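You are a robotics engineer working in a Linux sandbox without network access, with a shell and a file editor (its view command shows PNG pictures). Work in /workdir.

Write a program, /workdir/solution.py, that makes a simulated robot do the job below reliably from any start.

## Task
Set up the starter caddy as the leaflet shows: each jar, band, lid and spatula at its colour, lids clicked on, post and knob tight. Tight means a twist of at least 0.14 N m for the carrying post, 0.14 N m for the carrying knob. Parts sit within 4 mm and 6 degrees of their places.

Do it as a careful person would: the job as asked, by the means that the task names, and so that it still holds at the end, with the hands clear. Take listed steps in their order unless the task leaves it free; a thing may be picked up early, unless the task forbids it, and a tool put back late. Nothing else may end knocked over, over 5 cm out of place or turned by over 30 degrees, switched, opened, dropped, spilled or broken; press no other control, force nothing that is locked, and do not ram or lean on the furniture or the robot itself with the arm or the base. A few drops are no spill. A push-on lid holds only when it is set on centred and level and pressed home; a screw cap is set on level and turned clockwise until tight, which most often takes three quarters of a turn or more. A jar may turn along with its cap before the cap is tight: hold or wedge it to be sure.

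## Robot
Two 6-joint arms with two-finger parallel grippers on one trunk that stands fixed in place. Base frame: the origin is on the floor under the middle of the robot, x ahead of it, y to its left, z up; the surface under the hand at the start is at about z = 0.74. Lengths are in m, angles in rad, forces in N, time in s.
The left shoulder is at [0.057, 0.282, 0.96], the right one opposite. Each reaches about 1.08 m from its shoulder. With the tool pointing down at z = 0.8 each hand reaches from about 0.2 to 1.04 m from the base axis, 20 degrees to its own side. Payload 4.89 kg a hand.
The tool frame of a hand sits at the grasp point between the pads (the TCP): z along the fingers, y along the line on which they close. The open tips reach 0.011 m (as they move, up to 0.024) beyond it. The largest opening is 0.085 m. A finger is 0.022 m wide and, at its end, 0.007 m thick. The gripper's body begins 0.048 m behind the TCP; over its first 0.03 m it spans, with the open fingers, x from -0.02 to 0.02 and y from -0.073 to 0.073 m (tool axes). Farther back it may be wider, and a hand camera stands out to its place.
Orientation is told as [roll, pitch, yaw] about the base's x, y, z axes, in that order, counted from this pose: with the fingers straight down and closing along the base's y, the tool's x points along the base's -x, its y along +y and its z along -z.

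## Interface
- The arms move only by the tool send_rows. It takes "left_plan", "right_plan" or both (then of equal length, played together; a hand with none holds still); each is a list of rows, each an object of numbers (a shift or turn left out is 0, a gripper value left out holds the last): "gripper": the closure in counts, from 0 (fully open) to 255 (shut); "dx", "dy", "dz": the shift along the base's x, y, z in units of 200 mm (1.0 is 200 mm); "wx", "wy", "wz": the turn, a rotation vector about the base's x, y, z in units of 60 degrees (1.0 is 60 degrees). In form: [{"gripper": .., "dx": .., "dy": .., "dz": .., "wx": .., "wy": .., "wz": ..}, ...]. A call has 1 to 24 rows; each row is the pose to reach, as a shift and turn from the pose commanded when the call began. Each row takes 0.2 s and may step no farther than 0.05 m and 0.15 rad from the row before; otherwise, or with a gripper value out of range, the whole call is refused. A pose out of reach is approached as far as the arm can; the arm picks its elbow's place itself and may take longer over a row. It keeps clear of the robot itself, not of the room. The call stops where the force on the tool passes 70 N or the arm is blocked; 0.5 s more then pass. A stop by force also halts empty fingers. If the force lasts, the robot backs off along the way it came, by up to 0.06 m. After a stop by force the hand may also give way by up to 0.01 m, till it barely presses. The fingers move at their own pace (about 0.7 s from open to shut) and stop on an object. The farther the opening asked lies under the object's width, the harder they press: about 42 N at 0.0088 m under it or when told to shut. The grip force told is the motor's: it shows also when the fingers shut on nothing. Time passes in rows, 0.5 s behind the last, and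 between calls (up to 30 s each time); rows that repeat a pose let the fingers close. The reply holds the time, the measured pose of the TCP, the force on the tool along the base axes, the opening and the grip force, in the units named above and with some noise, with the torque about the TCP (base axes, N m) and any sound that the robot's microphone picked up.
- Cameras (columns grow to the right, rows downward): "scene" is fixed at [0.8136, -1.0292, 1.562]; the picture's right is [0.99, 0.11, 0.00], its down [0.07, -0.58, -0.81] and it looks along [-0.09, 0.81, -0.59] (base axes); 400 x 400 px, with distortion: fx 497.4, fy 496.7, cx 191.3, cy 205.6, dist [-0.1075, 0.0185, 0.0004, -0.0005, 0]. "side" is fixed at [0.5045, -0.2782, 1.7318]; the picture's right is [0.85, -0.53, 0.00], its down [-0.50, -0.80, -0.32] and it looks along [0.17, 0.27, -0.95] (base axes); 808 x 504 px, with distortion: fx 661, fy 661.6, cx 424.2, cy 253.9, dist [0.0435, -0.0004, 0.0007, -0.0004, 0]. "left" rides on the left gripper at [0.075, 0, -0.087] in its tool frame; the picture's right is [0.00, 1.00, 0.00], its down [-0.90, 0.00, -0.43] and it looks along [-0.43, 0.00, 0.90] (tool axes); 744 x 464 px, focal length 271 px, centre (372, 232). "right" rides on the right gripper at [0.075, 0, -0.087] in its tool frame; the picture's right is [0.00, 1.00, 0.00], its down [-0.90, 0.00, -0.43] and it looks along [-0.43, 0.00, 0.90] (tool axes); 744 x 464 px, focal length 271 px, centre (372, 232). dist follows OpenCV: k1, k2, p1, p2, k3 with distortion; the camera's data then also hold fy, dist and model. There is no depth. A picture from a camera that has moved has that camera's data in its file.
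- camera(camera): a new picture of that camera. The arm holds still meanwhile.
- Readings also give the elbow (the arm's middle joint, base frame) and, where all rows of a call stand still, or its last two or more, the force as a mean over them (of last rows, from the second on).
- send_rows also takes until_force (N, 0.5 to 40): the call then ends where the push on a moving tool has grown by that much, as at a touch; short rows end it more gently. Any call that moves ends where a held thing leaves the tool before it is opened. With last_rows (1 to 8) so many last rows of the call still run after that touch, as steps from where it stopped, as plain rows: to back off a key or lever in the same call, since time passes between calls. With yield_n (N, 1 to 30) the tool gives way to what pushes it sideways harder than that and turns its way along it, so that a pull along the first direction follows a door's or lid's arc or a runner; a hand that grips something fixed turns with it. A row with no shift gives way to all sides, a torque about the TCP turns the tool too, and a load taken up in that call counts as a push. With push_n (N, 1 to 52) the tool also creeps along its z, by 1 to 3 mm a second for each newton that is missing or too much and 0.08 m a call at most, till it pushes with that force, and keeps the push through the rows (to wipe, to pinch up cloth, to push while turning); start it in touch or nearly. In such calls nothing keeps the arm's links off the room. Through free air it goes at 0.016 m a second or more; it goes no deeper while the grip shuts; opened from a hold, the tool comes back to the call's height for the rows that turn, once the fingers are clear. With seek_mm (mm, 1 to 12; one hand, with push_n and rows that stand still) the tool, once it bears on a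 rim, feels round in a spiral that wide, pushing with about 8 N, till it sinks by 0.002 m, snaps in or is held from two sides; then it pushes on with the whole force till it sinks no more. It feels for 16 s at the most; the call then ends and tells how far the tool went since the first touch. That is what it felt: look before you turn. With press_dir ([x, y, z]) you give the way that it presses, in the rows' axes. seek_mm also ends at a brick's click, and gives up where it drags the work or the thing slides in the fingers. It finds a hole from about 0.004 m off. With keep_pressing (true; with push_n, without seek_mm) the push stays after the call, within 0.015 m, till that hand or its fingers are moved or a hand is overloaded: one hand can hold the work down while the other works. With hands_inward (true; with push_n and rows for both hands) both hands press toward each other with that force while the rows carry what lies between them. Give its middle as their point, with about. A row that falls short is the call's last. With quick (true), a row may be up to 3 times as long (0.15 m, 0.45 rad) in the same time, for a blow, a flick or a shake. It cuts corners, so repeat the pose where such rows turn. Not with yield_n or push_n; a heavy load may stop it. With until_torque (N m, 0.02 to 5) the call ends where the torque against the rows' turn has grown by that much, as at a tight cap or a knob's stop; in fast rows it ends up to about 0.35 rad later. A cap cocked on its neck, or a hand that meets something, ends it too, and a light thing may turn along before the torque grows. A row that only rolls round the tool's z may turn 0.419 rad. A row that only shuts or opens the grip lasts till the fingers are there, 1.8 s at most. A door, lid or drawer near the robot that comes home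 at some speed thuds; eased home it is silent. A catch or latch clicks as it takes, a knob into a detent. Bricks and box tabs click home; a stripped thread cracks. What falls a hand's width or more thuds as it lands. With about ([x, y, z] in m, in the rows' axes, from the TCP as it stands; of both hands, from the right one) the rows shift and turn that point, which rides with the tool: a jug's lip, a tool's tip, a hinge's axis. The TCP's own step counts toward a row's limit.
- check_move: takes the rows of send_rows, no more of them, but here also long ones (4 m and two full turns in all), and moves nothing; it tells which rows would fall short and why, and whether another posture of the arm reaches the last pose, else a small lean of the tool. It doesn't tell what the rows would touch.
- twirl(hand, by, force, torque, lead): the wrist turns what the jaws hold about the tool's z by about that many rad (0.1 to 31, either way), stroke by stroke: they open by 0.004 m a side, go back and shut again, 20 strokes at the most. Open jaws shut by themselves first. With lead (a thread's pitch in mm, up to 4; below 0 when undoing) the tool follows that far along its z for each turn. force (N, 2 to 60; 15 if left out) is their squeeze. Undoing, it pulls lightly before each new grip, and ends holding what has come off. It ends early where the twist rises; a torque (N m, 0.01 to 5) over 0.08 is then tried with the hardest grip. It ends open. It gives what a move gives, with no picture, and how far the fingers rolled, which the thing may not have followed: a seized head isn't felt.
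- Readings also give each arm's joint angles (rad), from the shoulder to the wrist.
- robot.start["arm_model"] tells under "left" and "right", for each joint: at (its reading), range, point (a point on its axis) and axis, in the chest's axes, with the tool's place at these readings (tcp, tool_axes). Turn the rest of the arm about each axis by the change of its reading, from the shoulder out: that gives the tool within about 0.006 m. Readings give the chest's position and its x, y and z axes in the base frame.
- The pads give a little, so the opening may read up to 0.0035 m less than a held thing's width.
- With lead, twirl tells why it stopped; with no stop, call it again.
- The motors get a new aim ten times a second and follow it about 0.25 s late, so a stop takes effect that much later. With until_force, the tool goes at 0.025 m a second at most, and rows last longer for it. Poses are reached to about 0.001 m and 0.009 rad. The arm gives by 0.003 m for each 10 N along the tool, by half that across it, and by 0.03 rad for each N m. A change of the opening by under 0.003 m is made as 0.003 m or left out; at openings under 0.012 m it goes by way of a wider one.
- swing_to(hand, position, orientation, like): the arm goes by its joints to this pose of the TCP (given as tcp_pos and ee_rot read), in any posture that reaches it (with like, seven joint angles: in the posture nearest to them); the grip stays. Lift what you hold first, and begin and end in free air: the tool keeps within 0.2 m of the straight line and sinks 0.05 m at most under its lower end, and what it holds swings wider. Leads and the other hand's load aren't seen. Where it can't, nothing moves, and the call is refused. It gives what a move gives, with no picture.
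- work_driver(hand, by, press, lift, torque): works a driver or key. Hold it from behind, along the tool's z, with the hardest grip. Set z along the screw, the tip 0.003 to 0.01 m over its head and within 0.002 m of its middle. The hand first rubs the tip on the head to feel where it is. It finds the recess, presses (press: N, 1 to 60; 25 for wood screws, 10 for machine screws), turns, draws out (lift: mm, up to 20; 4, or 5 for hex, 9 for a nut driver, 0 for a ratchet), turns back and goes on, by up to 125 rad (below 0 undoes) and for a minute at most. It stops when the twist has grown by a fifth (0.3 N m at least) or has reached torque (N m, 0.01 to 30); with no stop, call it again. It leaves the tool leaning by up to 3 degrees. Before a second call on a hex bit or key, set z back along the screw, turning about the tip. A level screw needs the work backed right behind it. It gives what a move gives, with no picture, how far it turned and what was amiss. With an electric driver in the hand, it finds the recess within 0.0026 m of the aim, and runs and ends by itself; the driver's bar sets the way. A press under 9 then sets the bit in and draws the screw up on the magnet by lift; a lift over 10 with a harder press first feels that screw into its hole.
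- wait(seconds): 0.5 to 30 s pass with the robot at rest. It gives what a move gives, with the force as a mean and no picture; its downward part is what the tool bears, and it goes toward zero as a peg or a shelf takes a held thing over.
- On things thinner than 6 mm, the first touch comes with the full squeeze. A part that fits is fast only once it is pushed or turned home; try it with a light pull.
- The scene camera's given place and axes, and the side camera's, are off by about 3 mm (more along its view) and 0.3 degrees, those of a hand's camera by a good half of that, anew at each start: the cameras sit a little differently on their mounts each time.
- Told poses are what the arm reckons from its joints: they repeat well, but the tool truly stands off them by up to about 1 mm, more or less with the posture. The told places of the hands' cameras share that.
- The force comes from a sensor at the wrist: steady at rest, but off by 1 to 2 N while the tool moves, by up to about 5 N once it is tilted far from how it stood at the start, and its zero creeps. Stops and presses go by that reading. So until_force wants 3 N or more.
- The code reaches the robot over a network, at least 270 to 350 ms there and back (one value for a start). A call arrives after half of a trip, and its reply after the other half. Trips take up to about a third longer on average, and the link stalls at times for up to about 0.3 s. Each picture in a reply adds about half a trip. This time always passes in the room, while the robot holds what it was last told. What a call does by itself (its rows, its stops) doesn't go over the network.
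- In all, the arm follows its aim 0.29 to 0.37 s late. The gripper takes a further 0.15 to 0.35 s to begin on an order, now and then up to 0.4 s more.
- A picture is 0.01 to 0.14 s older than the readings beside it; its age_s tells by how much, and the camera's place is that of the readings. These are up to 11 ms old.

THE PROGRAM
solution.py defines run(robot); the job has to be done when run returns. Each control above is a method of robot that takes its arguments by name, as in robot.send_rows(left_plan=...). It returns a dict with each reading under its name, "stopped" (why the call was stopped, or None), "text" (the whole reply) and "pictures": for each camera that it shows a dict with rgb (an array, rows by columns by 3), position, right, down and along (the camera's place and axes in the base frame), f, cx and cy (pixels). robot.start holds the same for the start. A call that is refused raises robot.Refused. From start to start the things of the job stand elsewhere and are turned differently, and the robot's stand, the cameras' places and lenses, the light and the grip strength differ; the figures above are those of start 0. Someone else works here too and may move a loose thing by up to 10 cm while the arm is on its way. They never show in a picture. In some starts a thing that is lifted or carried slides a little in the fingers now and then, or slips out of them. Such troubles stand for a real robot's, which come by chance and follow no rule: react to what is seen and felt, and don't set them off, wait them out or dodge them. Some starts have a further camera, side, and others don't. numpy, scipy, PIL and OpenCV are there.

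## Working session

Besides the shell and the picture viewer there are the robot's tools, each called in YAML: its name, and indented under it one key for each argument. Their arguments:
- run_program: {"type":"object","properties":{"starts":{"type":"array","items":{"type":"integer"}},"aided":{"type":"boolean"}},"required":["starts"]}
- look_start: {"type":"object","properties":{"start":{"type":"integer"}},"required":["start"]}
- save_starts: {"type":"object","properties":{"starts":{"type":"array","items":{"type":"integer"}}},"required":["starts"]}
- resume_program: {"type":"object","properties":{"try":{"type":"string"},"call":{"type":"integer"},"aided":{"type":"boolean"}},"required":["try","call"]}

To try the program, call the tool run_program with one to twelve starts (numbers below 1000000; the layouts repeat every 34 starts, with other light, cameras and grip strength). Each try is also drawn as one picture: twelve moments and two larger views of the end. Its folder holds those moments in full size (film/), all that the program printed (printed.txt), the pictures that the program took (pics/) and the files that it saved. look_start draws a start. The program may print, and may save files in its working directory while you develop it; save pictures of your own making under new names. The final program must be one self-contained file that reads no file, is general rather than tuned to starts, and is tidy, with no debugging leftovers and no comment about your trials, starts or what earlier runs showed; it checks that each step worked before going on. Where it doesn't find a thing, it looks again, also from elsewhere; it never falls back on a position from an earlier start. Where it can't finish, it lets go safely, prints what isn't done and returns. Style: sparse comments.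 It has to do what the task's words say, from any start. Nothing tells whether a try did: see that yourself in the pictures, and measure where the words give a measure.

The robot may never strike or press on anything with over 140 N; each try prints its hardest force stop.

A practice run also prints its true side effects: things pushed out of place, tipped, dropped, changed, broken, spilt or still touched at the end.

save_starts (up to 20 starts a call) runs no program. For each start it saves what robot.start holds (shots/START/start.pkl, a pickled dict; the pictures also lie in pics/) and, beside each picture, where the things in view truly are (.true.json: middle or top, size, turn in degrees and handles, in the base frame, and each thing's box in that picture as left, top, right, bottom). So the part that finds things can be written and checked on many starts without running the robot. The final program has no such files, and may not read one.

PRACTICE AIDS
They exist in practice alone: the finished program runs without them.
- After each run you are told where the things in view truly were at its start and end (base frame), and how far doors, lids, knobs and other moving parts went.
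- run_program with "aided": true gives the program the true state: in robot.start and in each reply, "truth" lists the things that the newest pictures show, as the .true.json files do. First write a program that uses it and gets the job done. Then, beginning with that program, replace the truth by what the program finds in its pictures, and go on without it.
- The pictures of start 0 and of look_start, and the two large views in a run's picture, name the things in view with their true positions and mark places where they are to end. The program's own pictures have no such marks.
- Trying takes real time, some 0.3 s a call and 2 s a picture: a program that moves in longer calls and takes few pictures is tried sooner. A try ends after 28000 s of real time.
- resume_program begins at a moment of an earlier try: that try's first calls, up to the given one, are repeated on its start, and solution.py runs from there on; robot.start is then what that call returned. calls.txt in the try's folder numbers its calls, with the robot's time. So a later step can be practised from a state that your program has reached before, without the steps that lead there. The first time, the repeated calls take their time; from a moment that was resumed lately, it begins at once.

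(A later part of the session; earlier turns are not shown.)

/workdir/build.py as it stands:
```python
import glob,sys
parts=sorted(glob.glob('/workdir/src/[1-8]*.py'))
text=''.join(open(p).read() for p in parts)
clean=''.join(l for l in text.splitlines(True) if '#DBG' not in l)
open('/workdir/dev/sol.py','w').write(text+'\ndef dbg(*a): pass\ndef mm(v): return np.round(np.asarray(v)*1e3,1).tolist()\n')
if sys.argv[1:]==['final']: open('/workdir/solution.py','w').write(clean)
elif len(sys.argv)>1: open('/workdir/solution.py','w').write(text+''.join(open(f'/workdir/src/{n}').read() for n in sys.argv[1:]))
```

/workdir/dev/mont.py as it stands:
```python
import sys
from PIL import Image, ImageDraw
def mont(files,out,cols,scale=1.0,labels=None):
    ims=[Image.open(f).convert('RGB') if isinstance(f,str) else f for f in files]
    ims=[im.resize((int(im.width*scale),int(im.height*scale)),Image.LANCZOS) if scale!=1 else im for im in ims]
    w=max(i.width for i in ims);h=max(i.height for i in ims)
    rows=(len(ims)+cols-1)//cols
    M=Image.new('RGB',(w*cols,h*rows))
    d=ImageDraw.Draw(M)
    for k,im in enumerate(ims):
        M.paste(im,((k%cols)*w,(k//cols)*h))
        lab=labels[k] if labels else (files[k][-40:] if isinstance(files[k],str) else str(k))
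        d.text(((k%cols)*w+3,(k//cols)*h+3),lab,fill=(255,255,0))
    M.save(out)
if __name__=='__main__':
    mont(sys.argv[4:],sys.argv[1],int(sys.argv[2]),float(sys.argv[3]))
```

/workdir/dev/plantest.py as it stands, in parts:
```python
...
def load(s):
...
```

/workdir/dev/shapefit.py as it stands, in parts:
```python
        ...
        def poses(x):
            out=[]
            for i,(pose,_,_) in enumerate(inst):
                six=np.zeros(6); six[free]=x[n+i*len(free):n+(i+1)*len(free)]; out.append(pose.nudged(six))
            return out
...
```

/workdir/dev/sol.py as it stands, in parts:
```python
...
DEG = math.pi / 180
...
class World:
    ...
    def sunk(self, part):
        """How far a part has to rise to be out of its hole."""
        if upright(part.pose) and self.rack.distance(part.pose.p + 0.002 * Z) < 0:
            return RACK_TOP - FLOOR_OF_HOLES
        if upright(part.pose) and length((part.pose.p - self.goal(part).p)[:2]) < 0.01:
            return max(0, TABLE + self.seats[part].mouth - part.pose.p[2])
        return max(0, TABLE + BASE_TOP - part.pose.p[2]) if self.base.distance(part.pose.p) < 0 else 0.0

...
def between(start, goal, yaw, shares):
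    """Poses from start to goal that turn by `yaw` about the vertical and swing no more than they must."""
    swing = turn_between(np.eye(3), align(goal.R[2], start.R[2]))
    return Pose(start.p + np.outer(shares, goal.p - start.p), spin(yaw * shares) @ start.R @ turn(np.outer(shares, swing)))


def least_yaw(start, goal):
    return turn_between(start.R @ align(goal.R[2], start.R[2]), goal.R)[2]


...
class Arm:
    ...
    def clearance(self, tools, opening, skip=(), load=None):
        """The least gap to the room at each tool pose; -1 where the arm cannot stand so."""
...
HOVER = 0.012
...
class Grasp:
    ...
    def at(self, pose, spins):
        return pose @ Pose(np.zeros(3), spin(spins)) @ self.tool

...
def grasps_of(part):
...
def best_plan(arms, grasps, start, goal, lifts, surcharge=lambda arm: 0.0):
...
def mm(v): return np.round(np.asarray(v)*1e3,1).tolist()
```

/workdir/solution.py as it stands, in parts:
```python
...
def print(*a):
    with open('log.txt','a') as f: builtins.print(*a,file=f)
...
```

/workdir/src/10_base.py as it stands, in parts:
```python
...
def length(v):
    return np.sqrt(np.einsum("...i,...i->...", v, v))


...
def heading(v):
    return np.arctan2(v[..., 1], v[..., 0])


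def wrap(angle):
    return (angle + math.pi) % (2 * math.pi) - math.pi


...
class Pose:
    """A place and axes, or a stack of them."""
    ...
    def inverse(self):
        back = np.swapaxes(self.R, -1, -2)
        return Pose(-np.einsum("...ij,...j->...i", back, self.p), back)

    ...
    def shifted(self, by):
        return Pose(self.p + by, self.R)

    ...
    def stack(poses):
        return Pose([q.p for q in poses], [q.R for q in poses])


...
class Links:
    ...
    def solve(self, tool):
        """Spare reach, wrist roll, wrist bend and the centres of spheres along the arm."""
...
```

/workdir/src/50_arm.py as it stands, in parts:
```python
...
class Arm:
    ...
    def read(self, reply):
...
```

```bash
cd /workdir; cat src/50_arm.py src/60_grasp.py; cat dev/plantest.py dev/wd.py dev/data.py
```

```text
# ---------------------------------------------------------------- moving an arm

FULL_OPENING = 0.0852


class Dropped(Trouble):
    """What the hand held is gone."""


def between(start, goal, yaw, shares):
    """Poses from start to goal that turn by `yaw` about the vertical and swing no more than they must."""
    swing = turn_between(np.eye(3), align(goal.R[2], start.R[2]))
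    return Pose(start.p + np.outer(shares, goal.p - start.p), spin(yaw * shares) @ start.R @ turn(np.outer(shares, swing)))


def least_yaw(start, goal):
    return turn_between(start.R @ align(goal.R[2], start.R[2]), goal.R)[2]


def steps(start, goal, yaw, shift, angle):
    turning = abs(yaw) + math.acos(min(1, start.R[2] @ goal.R[2]))
    return max(1, math.ceil(length(goal.p - start.p) / shift), math.ceil(turning / angle))


class Arm:
    def __init__(self, robot, name, world):
        self.robot, self.name, self.world = robot, name, world
        self.links = Links(robot.start, name)
        self.rest = Pose((0.42, 0.44 * self.links.side, 1.1), DOWN)
        self.mount, self.whites = np.zeros(6), []
        self.held = self.in_hand = self.held_width = None
        self.read(robot.start)
        self.aim = self.tool

    def read(self, reply):
        self.reply = reply
        self.tool = Pose(reply[f"{self.name}_tcp_pos"],
                         Rotation.from_euler("xyz", reply[f"{self.name}_ee_rot"]).as_matrix() @ DOWN)
        self.opening = float(np.clip(reply[f"{self.name}_gripper_width"], 0, FULL_OPENING))
        self.force = np.array(reply[f"{self.name}_wrist_force"])
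        if self.held:
            self.held.pose = self.tool @ self.in_hand
            if "left the tool" in (reply["stopped"] or "") or self.opening < self.held_width - min(0.005, self.held_width / 2):
                name, self.held, self.aim = self.held.name, None, self.tool
                raise Dropped(f"the {name} slipped out of the fingers")

    def picture(self):
        return View(self.robot.camera(camera=self.name)["pictures"][self.name], self)

    def send(self, poses, opening=None, **options):
        """Plays rows through these poses. True if it ran to their end."""
        rows = []
        for pose in poses:
            values = [*(pose.p - self.aim.p) / 0.2, *turn_between(self.aim.R, pose.R) / (60 * DEG)]
            rows.append(dict(zip(("dx", "dy", "dz", "wx", "wy", "wz"), map(float, values))))
            if opening is not None:
                rows[-1]["gripper"] = int(np.clip(round(255 * (1 - opening / FULL_OPENING)), 0, 255))
        try:
            self.read(self.robot.send_rows(**{f"{self.name}_plan": rows}, **options))
        except self.robot.Refused as refusal:
            raise Trouble(f"a move was refused: {refusal}")
        miss, twist = self.tool.p - poses[-1].p, turn_between(poses[-1].R, self.tool.R)
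        arrived = not self.reply["stopped"] and length(miss) < 0.004 and length(twist) < 0.04
        self.aim = Pose(poses[-1].p + 0.2 * miss, turn(0.2 * twist) @ poses[-1].R) if arrived else self.tool
        return arrived

    def grip(self, opening):
        self.send([self.aim], opening)

    def move(self, goal, yaw=None, opening=None):
        """Goes straight to a pose through free air."""
        yaw = least_yaw(self.aim, goal) if yaw is None else yaw
        count = steps(self.aim, goal, yaw, *((0.025, 0.11) if self.held else (0.04, 0.14)))
        shares = np.arange(1, count + 1) / count
        if count > 1:
            shares = np.concatenate([[0.4], np.arange(1, count), [count - 0.35, count]]) / count
        poses = between(self.aim, goal, yaw, shares)
        for rows in np.array_split(np.arange(len(shares)), math.ceil(len(shares) / 20)):
            if not self.send([poses[k] for k in rows], opening):
                raise Trouble(f"the {self.name} arm fell short: {self.reply['stopped'] or 'out of reach'}")

    def shift(self, by):
        self.move(self.aim.shifted(by))

    def feel(self, by, force=4, step=0.002):
        """Moves by a shift till something is touched. True if it was."""
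        count = math.ceil(length(by) / step)
        for rows in np.array_split(np.arange(1, count + 1), math.ceil(count / 24)):
            if not self.send([self.aim.shifted(by * (k - rows[0] + 1) / count) for k in rows], until_force=force):
                return True
        return False

    def settle(self, point, goal, axes=(1, 1, 0)):
        """Brings a point that rides with the tool onto the goal, as nearly as the joints' steps allow."""
        for enough in (0.3, 0.35, 0.4, 0.5, 0.6, 0.7):
            miss = (goal - self.tool.apply(point)) * axes
            if length(miss) < enough * MM:
                break
            self.shift(miss * (1 if length(miss) > 1.5 * MM else 0.75))

    def clearance(self, tools, opening, skip=(), load=None):
        """The least gap to the room at each tool pose; -1 where the arm cannot stand so."""
        spare, roll, bend, links = self.links.solve(tools)
        gap = np.full(len(spare), -1.0)
        able = (spare > 0.008) & (spare < 0.55) & (np.abs(roll) < 2.85) & (bend < 62 * DEG)
        if able.any():
            hand = hand_spheres(opening)
            hand[PADS:, 3] += 0.003
            hand = np.vstack([hand, np.zeros((0, 4)) if load is None else load])
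            points = np.concatenate([tools[able].apply(hand[:, :3]), links[able]], 1)
            radii = np.concatenate([hand[:, 3], Links.RADII + 0.01])
            room = self.world.distance(points, skip, radii + 0.03)
            room = np.minimum(room, 4 * (points[..., 2] - TABLE - radii) + radii)
            room = np.minimum(room, np.minimum(points[..., 0] - 0.15, points[..., 1] * self.links.side + 0.36))
            gap[able] = (room - radii).min(1)
        return gap

    def load(self):
        if self.held:
            spheres = self.held.spheres()
            return np.column_stack([self.in_hand.apply(spheres[:, :3]), spheres[:, 3]])

    def route(self, start, goal, opening, margin=0.018):
        """The shortest clear way, as legs of (pose, yaw), by way of a point near each end."""
        skip, load = (self.held,), self.load()
        _, rolls, _, _ = self.links.solve(Pose.stack([start, goal]))
        yaw = least_yaw(start, goal)
        wanted = wrap(heading(goal.p - self.links.shoulder) - heading(start.p - self.links.shoulder)) - (rolls[1] - rolls[0])
        yaw += 2 * math.pi * round((wanted - yaw) / (2 * math.pi))
        ends = self.clearance(Pose.stack([start, goal]), opening, skip, load) - 0.002

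        def clear(first, last, turning):
            count = steps(first, last, turning, 0.012, 0.1)
            poses = between(first, last, turning, np.arange(1, count + 1) / count)
            needed = np.minimum(ends[0] + 0.15 * length(poses.p - start.p), ends[1] + 0.15 * length(poses.p - goal.p))
            return (self.clearance(poses, opening, skip, load) >= np.clip(needed, -0.02, margin)).all()

        aside = np.vstack([np.zeros(3), 0.045 * radial(math.pi * spaced(8)), 0.11 * radial(math.pi * spaced(8))])
        offsets = np.array([side + up * Z for side in aside for up in (0, 0.025, 0.05, 0.08, 0.11, 0.15, 0.2, 0.26)])
        vias = [end.shifted(offsets) for end in (start, goal)]
        vias = [[via[k] for k in np.flatnonzero((self.clearance(via, opening, skip, load) >= margin) | (length(offsets) == 0))]
                for via in vias]
        first, last = (np.array([via.p for via in side]) for side in vias)
        cost = (1.3 * length(first - start.p)[:, None] + length(first[:, None] - last) + 1.3 * length(last - goal.p)
                + 0.5 * length((first - start.p)[:, None, :2]) + 0.5 * length((last - goal.p)[:, :2]))
        leaves = functools.cache(lambda k: clear(start, vias[0][k], 0))
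        arrives = functools.cache(lambda k: clear(vias[1][k], goal, 0))
        for _ in range(400):
            a, b = np.unravel_index(cost.argmin(), cost.shape)
            if not np.isfinite(cost[a, b]):
                break
            if not leaves(a):
                cost[a] = np.inf
            elif not arrives(b):
                cost[:, b] = np.inf
            elif clear(vias[0][a], vias[1][b], yaw):
                return [(vias[0][a], 0), (vias[1][b], yaw), (goal, 0)]
            else:
                cost += 0.03 * np.outer(length(first - first[a]) < 0.05, length(last - last[b]) < 0.05)
                cost[a, b] = np.inf
        return None

    def travel(self, goal, opening=None):
        widest = max(self.opening, opening or 0)
        legs = self.route(self.aim, goal, widest) or self.route(self.aim, goal, widest, 0.008)
        if not legs:
            raise Trouble(f"no clear way for the {self.name} arm")
        for pose, yaw in legs:
            if length(pose.p - self.aim.p) > 0.002 or abs(yaw) > 0.005 or length(turn_between(self.aim.R, pose.R)) > 0.012:
                self.move(pose, yaw + wrap(least_yaw(self.aim, pose) - yaw), opening)
        if opening is not None and abs(self.opening - opening) > 0.002:
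            self.grip(opening)


# ---------------------------------------------------------------- choosing a grasp

# Width, height of the middle of the hold, and how far the finger tips reach past that.
HOLDS = {"post": (0.022, 0.106, 0.016), "knob": (0.034, 0.011, 0.008), "jar": (0.048, 0.064, 0.011),
         "band": (0.058, 0.007, 0.0045), "lid": (0.055, 0.008, 0.005), "spatula": (0.006, 0.117, 0.012),
         "pen": (0.014, 0.11, 0.014), "thermometer": (0.036, 0.105, 0.007)}
ALL_ROUND = np.arange(0, 360, 10) * DEG
HOVER = 0.012


def upright(pose):
    return pose.R[2, 2] > 0.9


class Grasp:
    """A way to hold a part: the tool's pose in the part's frame, to be spun about the part's axis."""

    def __init__(self, part, lean, width=None, spins=ALL_ROUND, cost=0.0):
        usual, height, past = HOLDS[part.kind]
        self.part, self.lean, self.width, self.spins = part, lean, width or usual, spins
        self.cost = cost + (lean / (20 * DEG)) ** 2 * 0.5 + 0.3 * (lean != 0) + 0.05 * (lean < 0)
        if height < 0.02 and upright(part.pose):
            height += 0.011 * abs(math.sin(lean))
        axes = pointing(0, lean)
        self.hold = height * Z
        self.tool = Pose(self.hold - (tip_reach(self.width) - past) * axes[:, 2], axes)
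        self.back = max(0.04, (part.height - height) * math.cos(lean) + part.radius * abs(math.sin(lean)) + 0.03) + past

    def at(self, pose, spins):
        return pose @ Pose(np.zeros(3), spin(spins)) @ self.tool

    def backed(self, tools, share=1.0):
        return tools @ Pose(-self.back * share * Z)

    def rate(self, arm, pose, spins, opening, lift):
        """The cost of taking or leaving the part at a pose, for each spin: coming, going and `lift` upward."""
        tools = self.at(pose, spins)
        gap = arm.clearance(tools, self.width, (self.part,))
        for checked, wide in ((tools, opening), (self.backed(tools), opening), (self.backed(tools, 0.5), opening),
                              (tools.shifted(lift * Z), self.width), (tools.shifted(lift / 2 * Z), self.width)):
            live = gap > 0.001
            if live.any():
                gap[live] = np.minimum(gap[live], arm.clearance(checked[live], wide, (self.part,)))
        spare, roll, bend, _ = arm.links.solve(tools.shifted(lift * Z))
        cost = (2.5 * ramp(gap, 0.012, 0.001) ** 2 + 0.6 * ramp(spare, 0.05, 0.008) + 0.05 * roll ** 2
                + 0.5 * ramp(bend, 35 * DEG, 62 * DEG) + 6 * tools.R[:, 2, 1] ** 2)
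        return np.where(gap > 0.001, cost, np.inf), roll


def grasps_of(part):
    if not upright(part.pose):
        return [Grasp(part, sign * lean * DEG, cost=-1) for lean in (32, 39, 46, 53) for sign in (1, -1)]
    leans = [sign * lean * DEG for lean in (8, 15, 22, 29, 36, 43) for sign in (1, -1)] + [0.0]
    if part.kind == "spatula":
        return ([Grasp(part, lean, spins=vec(0, math.pi)) for lean in leans]
                + [Grasp(part, lean, 0.021, vec(-0.5, 0.5) * math.pi, 1.0) for lean in leans])
    return [Grasp(part, lean) for lean in leans]


class Plan:
    """One arm, grasp and pair of spins that take a part from where it is to a goal."""

    def __init__(self, cost, arm, grasp, opening, taking, leaving):
        self.cost, self.arm, self.grasp, self.opening, self.taking, self.leaving = cost, arm, grasp, opening, taking, leaving


def best_plan(arms, grasps, start, goal, lifts, surcharge=lambda arm: 0.0):
    best = None
    for grasp, arm in itertools.product(sorted(grasps, key=lambda g: g.cost), arms):
        for gap, extra in ((0.009, 0.0), (0.005, 0.5)):
            least = grasp.cost + extra + surcharge(arm)
            if best and least >= best.cost:
                break
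            opening = min(FULL_OPENING, grasp.width + 2 * gap)
            taking, first = grasp.rate(arm, start, grasp.spins, opening, lifts[0])
            if np.isfinite(taking.min()):
                leaving, last = grasp.rate(arm, goal, grasp.spins, grasp.width + 0.01, lifts[1])
                cost = least + taking[:, None] + leaving + 0.08 * np.abs(first[:, None] - last)
                a, b = np.unravel_index(cost.argmin(), cost.shape)
                if cost[a, b] < (best.cost if best else np.inf):
                    best = Plan(cost[a, b], arm, grasp, opening, grasp.spins[a], grasp.spins[b])
    return best
import sys,time;sys.path.insert(0,'dev')
from data import *
from sol import *
class Rb: pass
def load(s):
    W=World(); D=pickle.load(open(f'/tmp/w/{s}.pkl','rb'))
    for p in [W.base,W.rack]+W.parts:
        if p.name in D['parts']: p.pose=Pose(*D['parts'][p.name])
    for q in D['scenery']: W.scenery.append(make_leaflet()); W.scenery[-1].pose=Pose(*q)
    r=Rb(); r.start=pickle.load(open(f'shots/{s%34}/start.pkl','rb'))
    t=[t for t in truth(s) if 'thermo' in t['name']][0]
    if t['tilt']>45:
        R=spin((t['yaw']-90)*DEG)@turn(t['tilt']*DEG*Y); W.thermometer.pose=Pose(np.array(t['centre'])-0.055*R[:,2],R)
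    else: W.thermometer.pose=Pose([*t['centre'][:2],0.746])
    return W,[Arm(r,n,W) for n in ('left','right')]
if __name__=='__main__':
  for s in map(int,sys.argv[1:]):
    W,A=load(s); out=[]; t0=time.time(); tr=0
    for part in W.parts:
        goal=W.goal(part); lifts=(W.sunk(part)+HOVER,W.seats[part].depth+HOVER)
        p=best_plan(A,grasps_of(part),part.pose,goal,lifts)
        if p:
            a=p.arm; t1=time.time()
            r0=a.route(a.rest,p.grasp.backed(p.grasp.at(part.pose,p.taking)),p.opening)
            t=p.grasp.at(part.pose,p.taking); a.held=part; a.in_hand=t.inverse()@part.pose
            r=a.route(t.shifted(lifts[0]*Z),p.grasp.at(goal,p.leaving).shifted(lifts[1]*Z),p.grasp.width)
            out.append(f"{part.name[0] if part.colour else ''}{part.kind[:3]}:{a.name[0]}{p.grasp.lean/DEG:.0f}{'e' if p.grasp.width==.021 else ''},{p.cost:.1f}"+('' if r0 else ' NOWAY0')+(f",h{max((q@a.in_hand).p[2] for q,_ in r)*1e3-740:.0f}" if r else ' NOWAY')); a.held=None; tr+=time.time()-t1
        else: out.append(part.name+' NONE')
        part.pose=goal
    print(s,' '.join(out),f'{time.time()-t0:.0f}s {tr:.0f}s')
import sys,time;sys.path.insert(0,'dev')
from data import *
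from sol import *
from show import *
import os
def world(s):
    V,arms=views(s); W=World(); D=pickle.load(open(f'/tmp/w/{s}.pkl','rb'))
    for p in [W.base,W.rack]+W.parts:
        if p.name in D['parts']: p.pose=Pose(*D['parts'][p.name])
    for q in D['scenery']: W.scenery.append(make_leaflet()); W.scenery[-1].pose=Pose(*q)
    for n,a in arms.items(): calibrate(a,W.base.outlines,W.base.pose,[v for v in V if v.arm is a and v.tag=='calib'])
    return V,W
if __name__=='__main__':
  ims=[]
  for s in map(int,sys.argv[1:]):
    V,W=world(s); th=W.thermometer; t=[t for t in truth(s) if 'thermo' in t['name']][0]; c=np.array(t['centre'])
    R=spin(np.arange(0,360,1)*DEG)@turn(t['tilt']*DEG*Y)
    pose,sc=best_of(th,Pose(c-0.055*R[:,:,2],R),V,1.5*MM)
    pose,sc=best_of(th,around(pose,2*MM,MM,np.arange(-2,3)*DEG,0.05),V,1.5*MM)
    g=lambda q:[round(float(likeness([o],Pose([q.p],[q.R]),V,1.5*MM)[0]),2) for o in th.outlines]
    print(s,'true',g(pose),round(sc,2),'found',g(th.pose),np.round(W.distance(th.pose.apply([[0,0,0],[0,0,.05],[0,0,.105]]),(th,)),3))
    for v in best_views(V,th.pose,3,0.01): ims.append(crop(v,th,size=245))
  mont(ims,'/tmp/a.png',6)
import pickle,glob,numpy as np,sys
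from PIL import Image
sys.path.insert(0,'/workdir/dev')
from truth import truth
RUNS=[3,4,7,11,15,17,28,29,32,42]
def dataset(s,run='008'):
    d=f'/workdir/runs/{run}_start{s}'
    L=pickle.load(open(d+'/log.pkl','rb'))
    F=[f for f in sorted(glob.glob(d+'/pics/*.png')) if not f.split('/')[-1].startswith('000')]
    out=[]
    for (tag,arm,r,tr,cam),f in zip(L,F):
        cam=dict(cam); cam['rgb']=np.array(Image.open(f).convert('RGB'))
        out.append(dict(tag=tag,arm=arm,r=r,truth=tr,pic=cam,file=f))
    return out
class FakeArm:
    def __init__(s,name): s.name=name; s.mount=np.zeros(6); s.whites=[]
def views(s,run='008'):
    import sol
    arms={n:FakeArm(n) for n in ('left','right')}; V=[]
    for d in dataset(s,run):
        a=arms[d['arm']]; r=d['r']
        a.tool=sol.Pose(r[a.name+'_tcp_pos'],sol.Rotation.from_euler('xyz',r[a.name+'_ee_rot']).as_matrix()@sol.DOWN); a.opening=r[a.name+'_gripper_width']
        v=sol.View(d['pic'],a); v.tag=d['tag']; v.truth=d['truth']; v.r=r; V.append(v)
    return V,arms
```

View /workdir/start0/pics/000_side.png

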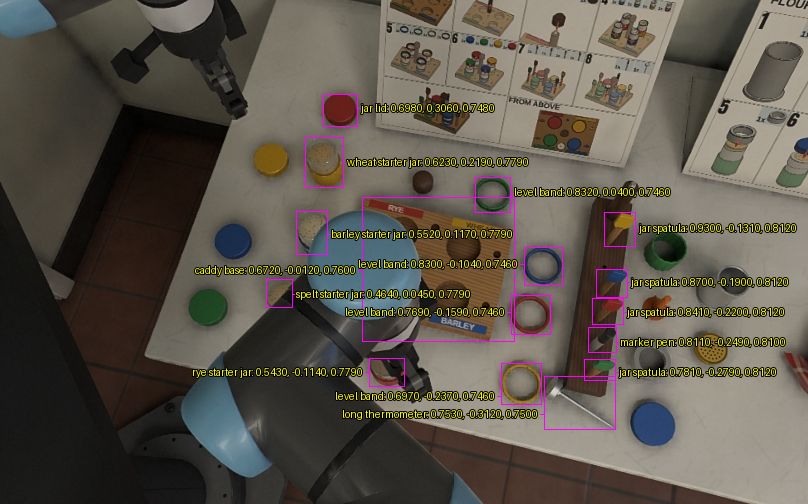

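```bash
cd /workdir; ls /tmp/w runs; cat solution.py | head -120; python - <<'E'
import sys;sys.path.insert(0,'dev')
from plantest import *
W,A=load(3)
for a in A:
    print(a.links.shoulder, a.links.solve(Pose.stack([a.rest]))[:3], a.clearance(Pose.stack([a.rest]),0.08))
E
```

```text
/tmp/w:
11.pkl
15.pkl
17.pkl
28.pkl
29.pkl
3.pkl
32.pkl
4.pkl
42.pkl
7.pkl

runs:
003_start0
004_start2
005_start12
007_start0
008_start11
008_start15
008_start17
008_start28
008_start29
008_start3
008_start32
008_start4
008_start42
008_start7
import math, time, pickle
import numpy as np
from scipy.spatial.transform import Rotation as Rot
R0=np.diag([-1.,1.,-1.])
def rot_of(rpy): return Rot.from_euler('xyz',rpy).as_matrix()@R0
def Rz(a): return Rot.from_euler('z',a).as_matrix()
def Ry(a): return Rot.from_euler('y',a).as_matrix()
def down(yaw,pitch=0.): return Rz(yaw)@Ry(pitch)@R0
D=math.radians
class Arm:
    def __init__(s,robot,name):
        s.robot=robot; s.n=name; s.r=robot.start
    @property
    def p(s): return np.array(s.r[s.n+'_tcp_pos'])
    @property
    def R(s): return rot_of(s.r[s.n+'_ee_rot'])
    @property
    def w(s): return s.r[s.n+'_gripper_width']
    def rows(s,rows,**kw):
        s.r=s.robot.send_rows(**{s.n+'_plan':rows},**kw)
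        extra=[l for l in s.r['text'].split('\n') if not l.startswith(('time','left_','right_','chest','left joints','right joints'))]
        if extra: print('   !',s.r['time'],s.n,extra)
        return s.r
    def grip(s,w): return s.rows([{'gripper':int(np.clip(round(255*(1-w/0.0855)),0,255))}])
    def move(s,p=None,R=None,step=0.045,hold=0,**kw):
        p=s.p if p is None else np.array(p,float); R=s.R if R is None else R
        while True:
            d=p-s.p; w=Rot.from_matrix(R@s.R.T).as_rotvec()
            n=max(1,math.ceil(np.linalg.norm(d)/step),math.ceil(np.linalg.norm(w)/0.14))
            m=min(n,24-hold)
            rows=[]
            for k in list(range(1,m+1))+[m]*hold:
                a=d*k/n/0.2; b=w*k/n/D(60)
                rows.append({k:float(v) for k,v in dict(dx=a[0],dy=a[1],dz=a[2],wx=b[0],wy=b[1],wz=b[2]).items()})
            r=s.rows(rows,**kw)
            if r['stopped'] or m==n: return r
    def err(s,p,R): return (np.round((s.p-p)*1000,1).tolist(),np.round(Rot.from_matrix(s.R@R.T).as_rotvec()*1000).tolist())
    def pic(s,tag):
        r=s.robot.camera(camera=s.n)
        LOG.append((tag,s.n,{k:v for k,v in s.r.items() if k!='pictures'},r.get('truth'),{k:v for k,v in r['pictures'][s.n].items() if k!='rgb'}))
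        return r
LOG=[]
import builtins
def print(*a):
    with open('log.txt','a') as f: builtins.print(*a,file=f)
def find(r,name): return [t for t in r['truth'] if name in t['name']]
def run(robot):
    try: go(robot)
    finally: pickle.dump(LOG,open('log.pkl','wb'))
def go(robot):
    L=Arm(robot,'left'); A=Arm(robot,'right')
    park={'left':([0.42,0.42,1.1],down(0)),'right':([0.42,-0.45,1.1],down(0))}
    A.move(*park['right'])
    b=find(robot.start,'caddy base')[0]; bc=np.array(b['centre'][:2])
    for H,sg in ((L,1),(A,-1)):
        for p,yaw,pit in ([((0.48,0.25,1.1),0,0),((0.70,0.28,1.1),0,0),((0.76,0.08,1.1),-15,-15)] if sg>0 else [((0.48,-0.12,1.1),0,0),((0.70,-0.25,1.1),0,0),((0.80,-0.12,1.1),15,-15)]):
            H.move(p,down(D(yaw),D(pit))); H.pic('survey')
        phi=math.atan2(bc[1]-0.42*sg,bc[0]-0.06)
        H.move([*bc,1.0],down(phi))
        for yaw,z in ((-120,0.98),(-40,0.92),(40,0.98),(120,0.92)):
            p,R=np.array([*bc,z]),down(phi+D(yaw))
            H.move(p,R); H.pic('calib')
        H.move([*bc,1.0],down(phi))
        if sg>0: H.move(*park[H.n])
    if b['yaw'] in (-141,14):
        H.move([*bc,0.92],down(0))
        for key,unit,n in (('dx',0.0003/0.2,10),('dz',-0.0003/0.2,10),('dy',0.0003/0.2,10),('wy',0.003/D(60),10),('wy',-0.003/D(60),6)):
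            print(key)
            for k in range(n):
                r=H.rows([{key:unit}]); print(r['right_tcp_pos'],r['right_ee_rot'],r['right_joint angles'])
[0.0601 0.42   0.96  ] (array([0.36870147]), array([0.43640954]), array([-0.])) [-0.17306212]
[ 0.0601 -0.42    0.96  ] (array([0.36870147]), array([-0.43640954]), array([-0.])) [-0.17306212]
```

```bash
cd /workdir; python - <<'E'
import sys;sys.path.insert(0,'dev')
from plantest import *
W,A=load(3)
a=A[0]
print(np.round(a.links.solve(Pose.stack([a.rest]))[3],3))
E
cat dev/show.py dev/truth.py; cat runs/005_start12/log.txt | head -80; ls runs/005_start12
```

```text
[[[0.42  0.44  1.342]
  [0.384 0.423 1.342]
  [0.329 0.398 1.342]
  [0.301 0.458 1.342]
  [0.273 0.519 1.342]
  [0.219 0.494 1.344]
  [0.166 0.469 1.346]
  [0.113 0.445 1.348]
  [0.042 0.412 1.35 ]]]
import numpy as np,cv2
from PIL import Image,ImageDraw
from mont import mont
def crop(v,part,pose=None,half=None,size=290,marks=True,reach=3):
    import sol
    pose=pose or part.pose
    c=v.project(pose.apply([0,0,part.height/2]))
    P=np.vstack([v.project(o.edges(pose,v.pose.p)[0][0]) for o in part.outlines])
    c=(P.min(0)+P.max(0))/2
    half=half or max(15,(P.max(0)-P.min(0)).max()/2+8); k=size/(2*half)
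    M=np.array([[k,0,size/2-k*c[0]],[0,k,size/2-k*c[1]]])
    im=Image.fromarray(cv2.warpAffine(v.rgb,M,(size,size),flags=cv2.INTER_CUBIC)); d=ImageDraw.Draw(im)
    for o in part.outlines:
        p,n,w=o.edges(pose,v.pose.p)
        for q in v.project(p[0][w[0]>0.3]):
            u=M@[*q,1]; d.ellipse([u[0]-1,u[1]-1,u[0]+1,u[1]+1],fill=(0,255,255))
    if marks:
        for q in sol.Marks(part.outlines,pose,v,reach).pixels:
            u=M@[*q,1]; d.point([(u[0],u[1]),(u[0]+1,u[1]),(u[0],u[1]+1),(u[0]+1,u[1]+1)],fill=(255,0,255))
    return im
def best_views(V,pose,n,h=0.0):
    ok=[v for v in V if v.open_at(v.project(pose.p+[0,0,h]))]
    return sorted(ok,key=lambda v:np.linalg.norm(v.pose.p-pose.p))[:n]
def top(P,size=(290,370),lines=()):
    im=np.full((size[1],size[0],3),255,np.uint8); k=size[0]/1.1
    f=lambda p:(int((p[0]-.3)*k),int((.7-p[1])*k))
    for p in P:
        c=cv2.applyColorMap(np.uint8([[np.clip((p[2]-.74)/.28,0,1)*255]]),cv2.COLORMAP_JET)[0,0][::-1]
        cv2.circle(im,f(p),1,[int(x) for x in c],-1)
    for L in lines: cv2.polylines(im,[np.array([f(p) for p in L],np.int32)],True,(0,0,0))
    return Image.fromarray(im)
import json,glob
def truth(i):
    T={}
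    for f in glob.glob(f'/workdir/shots/{i%34}/pics/*.true.json'):
        for th in json.load(open(f))['things']: T[(th['name'],tuple(th['centre']))]=th
    return list(T.values())
calls.txt
film
film.png
pics
printed.txt
solution.pycat: runs/005_start12/log.txt: No such file or directory
```

```bash
cd /workdir; python - <<'E'
import re
p='src/50_arm.py'; s=open(p).read()
s=s.replace('''            room = np.minimum(room, np.minimum(points[..., 0] - 0.15, points[..., 1] * self.links.side + 0.36))
            gap[able] = (room - radii).min(1)
''','''            room = np.minimum(room, length(points[..., None, :] - self.other_arm).min(-1) - 0.09)
            gap[able] = (room - radii).min(1)
''')
s=s.replace('''        able = (spare > 0.008) & (spare < 0.55) & (np.abs(roll) < 2.85) & (bend < 62 * DEG)
''','''        able = (spare > 0.008) & (spare < 0.55) & (np.abs(roll) < 2.85) & (bend < 62 * DEG) & (tools.p[:, 0] > 0.25)
''')
s=s.replace('''        self.mount, self.whites = np.zeros(6), []
''','''        self.other_arm = np.vstack([self.rest.p + 0.05 * Z, self.links.solve(self.rest)[3][::2]]) * (1, -1, 1)
        self.mount, self.whites = np.zeros(6), []
''')
open(p,'w').write(s)
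E
python build.py; python dev/plantest.py 3 4 7 11 15 17 28 29 32 42
```

```text
3 pos:r15,1.1,h67 kno:l0,0.4,h199 bjar:l-8,0.4,h162 gjar:l15,0.6,h62 yjar:l-8,0.6,h92 rjar:r-8,0.4,h63 bban:r8,1.7,h123 gban:r8,1.7,h162 yban:r0,1.4,h148 rban:r0,1.4,h123 blid:l0,1.8,h123 glid:r0,1.8,h123 ylid:r0,1.8,h178 rlid:l0,1.8,h123 bspa:r0e,1.0,h63 gspa:r0e,1.1,h118 yspa:r15,1.2,h63 rspa:r0e,1.1,h67 pen:r0,0.0,h148 thermometer NONE 13s 6s
4 pos:r29,2.7,h67 kno:l-8,0.7,h199 bjar:l-8,0.4,h162 gjar:l15,0.6,h62 yjar:l-8,0.6,h62 rjar:r-8,0.4,h162 bban:r8,1.7,h123 gban:r8,1.9,h123 yban:r0,1.4,h123 rban:r0,1.4,h123 blid:l0,1.8,h208 glid:r0,1.8,h123 ylid:r0,1.8,h123 rlid:l0,1.8,h123 bspa:r8e,1.4,h63 gspa:r0e,1.1,h118 yspa:r22e,2.1,h63 rspa:r0e,1.1,h88 pen:r0,0.0,h67 thermometer NONE 12s 5s
7 pos:l29,1.8,h67 kno:l0,0.4,h199 bjar:r15,0.6,h122 gjar:r-8,0.4,h62 yjar:l-8,0.4,h63 rjar:l-8,0.5,h162 bban:r0,1.6,h123 gban:l8,1.7,h123 yban:l0,1.4,h123 rban:l0,1.4,h123 blid:r0,1.8,h123 glid:r0,1.8,h123 ylid:l0,1.8 NOWAY rlid:l0,1.8,h123 bspa:r0e,1.5,h148 gspa:r0,1.2,h67 yspa:l15,1.1,h67 rspa:r0e,1.2,h63 pen:r0,0.1,h63 the:r-32,1.1 NOWAY 13s 6s
11 pos:r0,0.0,h67 kno:l22,1.1,h199 bjar:l-8,0.5,h63 gjar:r-8,0.6,h62 yjar:l0,1.1,h92 rjar:l-8,0.4,h92 bban:r8,1.8,h123 gban:r8,1.7,h123 yban:r0,1.4,h123 rban:l0,1.4,h208 blid:l0,1.8,h123 glid:l0,1.8,h123 ylid:l0,1.8,h123 rlid:l0,2.0,h123 bspa:r0e,1.0,h63 gspa:l0e,1.2,h67 yspa:r0,0.2,h63 rspa:l15e,1.8,h122 pen:l0,0.5,h192 thermometer NONE 11s 5s
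15 pos:r8,0.5,h67 kno:r0,0.4,h199 bjar:l-8,0.4,h63 gjar:l15,0.6,h62 yjar:l-8,0.6,h63 rjar:r-8,0.4,h63 bban:l0,1.6,h123 gban:r8,1.7,h178 yban:r0,1.4,h123 rban:r0,1.4,h123 blid:l0,1.8,h123 glid:r0,1.8,h123 ylid:r0,1.8,h178 rlid:l0,1.8,h123 bspa:r0e,1.1,h63 gspa:r0e,1.1,h67 yspa:r0,0.2,h63 rspa:r0e,1.1,h67 pen:r0,0.0,h118 thermometer NONE 10s 4s
17 pos:l43,3.6,h67 kno:l0,0.4,h199 bjar:l-8,0.5,h63 gjar:l-8,0.5,h63 yjar:l15,0.6,h63 rjar:l15,0.6,h62 bban:l0,1.4,h123 gban:l0,1.4,h123 yban:r0,1.6,h248 rban:r0,1.7,h123 blid:l-8,2.2,h148 glid:r0,1.8,h123 ylid:l0,1.8,h123 rlid:l0,1.8,h123 bspa:l15,2.8,h63 gspa:r0e,1.3,h67 yspa:l22,1.8,h63 rspa:r8e,1.6,h148 pen:r0,0.1,h238 thermometer NONE 11s 5s
28 pos:r8,0.5,h67 kno:r0,0.7,h199 bjar:l-8,0.4 NOWAY gjar:l15,0.6,h62 yjar:l-8,0.5,h62 rjar:r-8,0.4,h63 bban:l0,1.6,h123 gban:l0,1.7,h123 yban:r0,1.4,h123 rban:r0,1.4 NOWAY blid:r0,1.8,h123 glid:r0,1.8,h123 ylid:r0,1.8,h123 rlid:l0,1.8,h123 bspa:r0e,1.0,h63 gspa:r0e,1.1,h118 yspa:r0,0.2,h63 rspa:r0e,1.1,h122 pen:r0,0.0,h188 thermometer NONE 13s 6s
29 pos:r0,0.0,h67 kno:r22,1.2,h199 bjar:r15,0.8,h122 gjar:l-8,0.5,h122 yjar:l15,0.7,h62 rjar:l15,0.6,h63 bban:r0,1.6,h123 gban:r0,1.6,h123 yban:r0,1.5,h123 rban:r0,1.6,h123 blid:r15,2.5,h248 glid:r0,1.8,h123 ylid:l0,1.8,h123 rlid:l0,1.9,h123 bspa:r8,2.1,h67 gspa:r0,1.1,h63 yspa:r8,1.4 NOWAY rspa:r0e,1.2,h118 pen:r0,0.1,h188 the:r0,0.1,h63 12s 6s
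32 pos:r0,0.3,h67 kno:l8,0.9,h199 bjar:l-8,0.5,h188 gjar:r15,0.6,h62 yjar:l0,1.2,h92 rjar:l-8,0.4,h63 bban:r15,1.9,h123 gban:r8,1.7,h148 yban:r0,1.4,h123 rban:l0,1.5,h148 blid:l0,1.8,h123 glid:l0,1.8,h123 ylid:l0,1.9,h123 rlid:l15,2.4,h123 bspa:r0e,1.0,h63 gspa:r0e,1.4,h118 yspa:r0,0.2,h63 rspa:r22e,2.1,h152 pen:r8,0.7,h122 the:r-39,3.5,h93 11s 5s
42 pos:r15,0.9,h67 kno:l0,0.4,h199 bjar:r15,0.6,h63 gjar:r-8,0.4,h62 yjar:l-8,0.4,h63 rjar:l-8,0.4,h162 bban:r0,1.7,h123 gban:l8,1.7,h123 yban:r0,1.5,h123 rban:r0,1.5,h123 blid:l0,1.8,h123 glid:r0,1.8,h123 ylid:l0,1.8 NOWAY rlid:l0,1.8,h123 bspa:r0e,1.2,h148 gspa:r0,1.3,h148 yspa:r15,1.0,h67 rspa:r0e,1.3,h63 pen:r0,0.0,h63 thermometer NONE 12s 5s
```

```bash
cd /workdir; cat > /tmp/t.py <<'E'
import sys;sys.path.insert(0,'dev')
from plantest import *
for s,name in ((7,'yellow lid'),(28,'blue jar'),(28,'red band'),(29,'yellow spatula'),(42,'yellow lid'),(7,'thermometer'),(17,'yellow band'),(29,'blue lid')):
    W,A=load(s)
    for part in W.parts:
        goal=W.goal(part); lifts=(W.sunk(part)+HOVER,W.seats[part].depth+HOVER)
        if part.name==name:
            p=best_plan(A,grasps_of(part),part.pose,goal,lifts); a=p.arm
            t=p.grasp.at(part.pose,p.taking); a.held=part; a.in_hand=t.inverse()@part.pose
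            st,go=t.shifted(lifts[0]*Z),p.grasp.at(goal,p.leaving).shifted(lifts[1]*Z)
            _, rolls, _, _ = a.links.solve(Pose.stack([st, go]))
            yaw = least_yaw(st, go)
            wanted = wrap(heading(go.p - a.links.shoulder) - heading(st.p - a.links.shoulder)) - (rolls[1] - rolls[0])
            yaw += 2 * math.pi * round((wanted - yaw) / (2 * math.pi))
            print(s,name,a.name,mm(st.p),mm(go.p),np.round(rolls,2),round(yaw,2),mm(a.clearance(Pose.stack([st,go]),p.grasp.width,(part,),a.load())))
            ups=np.array([0,0.025,0.05,0.08,0.11,0.15,0.2,0.26])
            for e in (st,go): print('  ',mm(a.clearance(e.shifted(np.outer(ups,Z)),p.grasp.width,(part,),a.load())))
            P=between(st.shifted(.2*Z),go.shifted(.15*Z),yaw,np.linspace(0,1,9)); print('  ',mm(a.clearance(P,p.grasp.width,(part,),a.load())))
            break
        part.pose=goal
E
python /tmp/t.py
```

```text
7 yellow lid left [474.4, 342.2, 775.5] [509.1, 14.6, 861.5] [0.31 0.38] -0.72 [30.0, 7.6]
   [30.0, 30.0, 30.0, 30.0, 30.0, 30.0, 30.0, 30.0]
   [7.6, 6.0, 8.3, 18.2, 30.0, 30.0, 30.0, 30.0]
   [30.0, 30.0, 30.0, 30.0, 30.0, 30.0, 30.0, 30.0, 30.0]
28 blue jar left [551.1, 216.8, 826.8] [632.7, -21.7, 852.8] [0.2  0.13] -0.26 [30.0, 12.0]
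   [30.0, 30.0, 30.0, 30.0, 30.0, 30.0, 30.0, 30.0]
   [12.0, 11.2, 11.2, 18.2, 23.2, 23.9, 30.0, 30.0]
   [30.0, 30.0, 30.0, 30.0, 27.1, 10.0, 7.0, 4.0, 23.9]
28 red band right [556.5, -132.7, 774.3] [620.1, 109.3, 860.3] [-0.24 -0.2 ] 0.26 [30.0, 7.7]
   [30.0, 30.0, 30.0, 30.0, 30.0, 30.0, 30.0, 30.0]
   [7.7, 6.0, 8.0, 17.5, 30.0, 30.0, 30.0, 30.0]
   [30.0, 30.0, 30.0, 30.0, 30.0, 30.0, 30.0, 30.0, 30.0]
29 yellow spatula right [862.3, -337.0, 912.0] [848.7, 27.1, 908.0] [1.57 0.12] 1.85 [12.0, 12.0]
   [12.0, 21.0, 21.0, 23.4, 30.0, 30.0, 30.0, -1000.0]
   [12.0, 20.0, 20.2, 30.0, -1000.0, -1000.0, -1000.0, -1000.0]
   [30.0, 30.0, 30.0, 30.0, 30.0, 30.0, 30.0, -1000.0, -1000.0]
42 yellow lid left [488.3, 214.8, 775.5] [606.1, -105.4, 861.5] [0.19 0.19] -0.43 [30.0, 7.6]
   [30.0, 30.0, 30.0, 30.0, 30.0, 30.0, 30.0, 30.0]
   [7.6, 6.0, 8.3, 18.2, 30.0, 30.0, 30.0, 30.0]
   [30.0, 30.0, 30.0, 30.0, 30.0, 30.0, 30.0, 30.0, 30.0]
7 thermometer right [640.6, -167.3, 780.6] [485.7, 135.1, 897.1] [ 0.83 -0.35] 1.9 [18.2, 12.0]
   [18.2, 30.0, 30.0, 30.0, 30.0, 30.0, 30.0, 30.0]
   [12.0, 18.4, 19.6, 30.0, 30.0, 30.0, -1000.0, -1000.0]
   [30.0, 30.0, 30.0, 30.0, 30.0, 30.0, 1.8, 13.3, 30.0]
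17 yellow band right [698.0, -122.7, 774.3] [658.1, 175.4, 860.3] [-0.8  -1.47] 1.04 [21.9, 12.0]
   [21.9, 30.0, 30.0, 30.0, 30.0, 30.0, 30.0, 30.0]
   [12.0, 11.5, 13.9, 19.3, 30.0, 30.0, -1000.0, -1000.0]
   [30.0, 30.0, 30.0, 30.0, 30.0, 30.0, 30.0, 30.0, 30.0]
29 blue lid right [711.7, 245.8, 777.8] [820.7, -71.1, 863.8] [-0.41 -1.45] 0.6 [30.0, 8.9]
   [30.0, 30.0, 30.0, 30.0, 30.0, 30.0, 30.0, -1000.0]
   [8.9, 8.3, 10.0, 14.9, 30.0, 30.0, 30.0, -1000.0]
   [30.0, 30.0, 30.0, 30.0, 30.0, 30.0, 30.0, 30.0, 30.0]
```

```bash
cd /workdir; python - <<'E'
p='src/50_arm.py'; s=open(p).read()
s=s.replace('''        ends = self.clearance(Pose.stack([start, goal]), opening, skip, load) - 0.002
''','''        ends = np.minimum(self.clearance(Pose.stack([start, goal]), opening, skip, load) - 0.003, 0.006)
''')
s=s.replace('''            needed = np.minimum(ends[0] + 0.15 * length(poses.p - start.p), ends[1] + 0.15 * length(poses.p - goal.p))
''','''            needed = np.minimum(*(gap + 0.25 * length((poses.p - end.p)[:, :2]) for gap, end in zip(ends, (start, goal))))
''')
s=s.replace("for up in (0, 0.025, 0.05, 0.08, 0.11, 0.15, 0.2, 0.26)])","for up in VIA_HEIGHTS])")
s=s.replace("FULL_OPENING = 0.0852\n","FULL_OPENING = 0.0852\nVIA_HEIGHTS = (0, 0.012, 0.035, 0.06, 0.09, 0.12, 0.16, 0.2, 0.26)\n")
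open(p,'w').write(s)
E
python build.py; python dev/plantest.py 7 17 28 29 42
```

```text
7 pos:l29,1.8,h54 kno:l0,0.4,h209 bjar:r15,0.6,h128 gjar:r-8,0.4,h47 yjar:l-8,0.4,h73 rjar:l-8,0.5,h158 bban:r0,1.6,h133 gban:l8,1.7,h133 yban:l0,1.4,h133 rban:l0,1.4,h133 blid:r0,1.8,h133 glid:r0,1.8,h133 ylid:l0,1.8,h258 rlid:l0,1.8,h133 bspa:r0e,1.5,h158 gspa:r0,1.2,h73 yspa:l15,1.1,h98 rspa:r0e,1.2,h73 pen:r0,0.1,h54 the:r-32,1.1 NOWAY 13s 6s
17 pos:l43,3.6,h54 kno:l0,0.4,h209 bjar:l-8,0.5,h73 gjar:l-8,0.5,h158 yjar:l15,0.6,h73 rjar:l15,0.6,h73 bban:l0,1.4,h133 gban:l0,1.4,h133 yban:r0,1.6,h258 rban:r0,1.7,h133 blid:l-8,2.2,h133 glid:r0,1.8,h133 ylid:l0,1.8,h133 rlid:l0,1.8,h133 bspa:l15,2.8,h73 gspa:r0e,1.3,h73 yspa:l22,1.8,h73 rspa:r8e,1.6,h128 pen:r0,0.1,h198 thermometer NONE 12s 5s
28 pos:r8,0.5,h54 kno:r0,0.7,h209 bjar:l-8,0.4,h132 gjar:l15,0.6,h72 yjar:l-8,0.5,h73 rjar:r-8,0.4,h73 bban:l0,1.6,h132 gban:l0,1.7,h133 yban:r0,1.4,h133 rban:r0,1.4 NOWAY blid:r0,1.8,h133 glid:r0,1.8,h133 ylid:r0,1.8,h133 rlid:l0,1.8,h133 bspa:r0e,1.0,h73 gspa:r0e,1.1,h128 yspa:r0,0.2,h73 rspa:r0e,1.1,h132 pen:r0,0.0,h198 thermometer NONE 13s 5s
29 pos:r0,0.0,h54 kno:r22,1.2,h209 bjar:r15,0.8,h128 gjar:l-8,0.5,h73 yjar:l15,0.7,h72 rjar:l15,0.6,h73 bban:r0,1.6,h132 gban:r0,1.6,h133 yban:r0,1.5,h133 rban:r0,1.6,h133 blid:r15,2.5,h258 glid:r0,1.8,h133 ylid:l0,1.8,h133 rlid:l0,1.9,h133 bspa:r8,2.1,h77 gspa:r0,1.1,h73 yspa:r8,1.4,h158 rspa:r0e,1.2,h73 pen:r0,0.1,h238 the:r0,0.1,h54 11s 5s
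42 pos:r15,0.9,h54 kno:l0,0.4,h209 bjar:r15,0.6,h73 gjar:r-8,0.4,h73 yjar:l-8,0.4,h73 rjar:l-8,0.4,h158 bban:r0,1.7,h258 gban:l8,1.7,h133 yban:r0,1.5,h133 rban:r0,1.5,h132 blid:l0,1.8,h133 glid:r0,1.8,h133 ylid:l0,1.8,h258 rlid:l0,1.8,h133 bspa:r0e,1.2,h128 gspa:r0,1.3,h128 yspa:r15,1.0,h73 rspa:r0e,1.3,h73 pen:r0,0.0,h54 thermometer NONE 13s 5s
```

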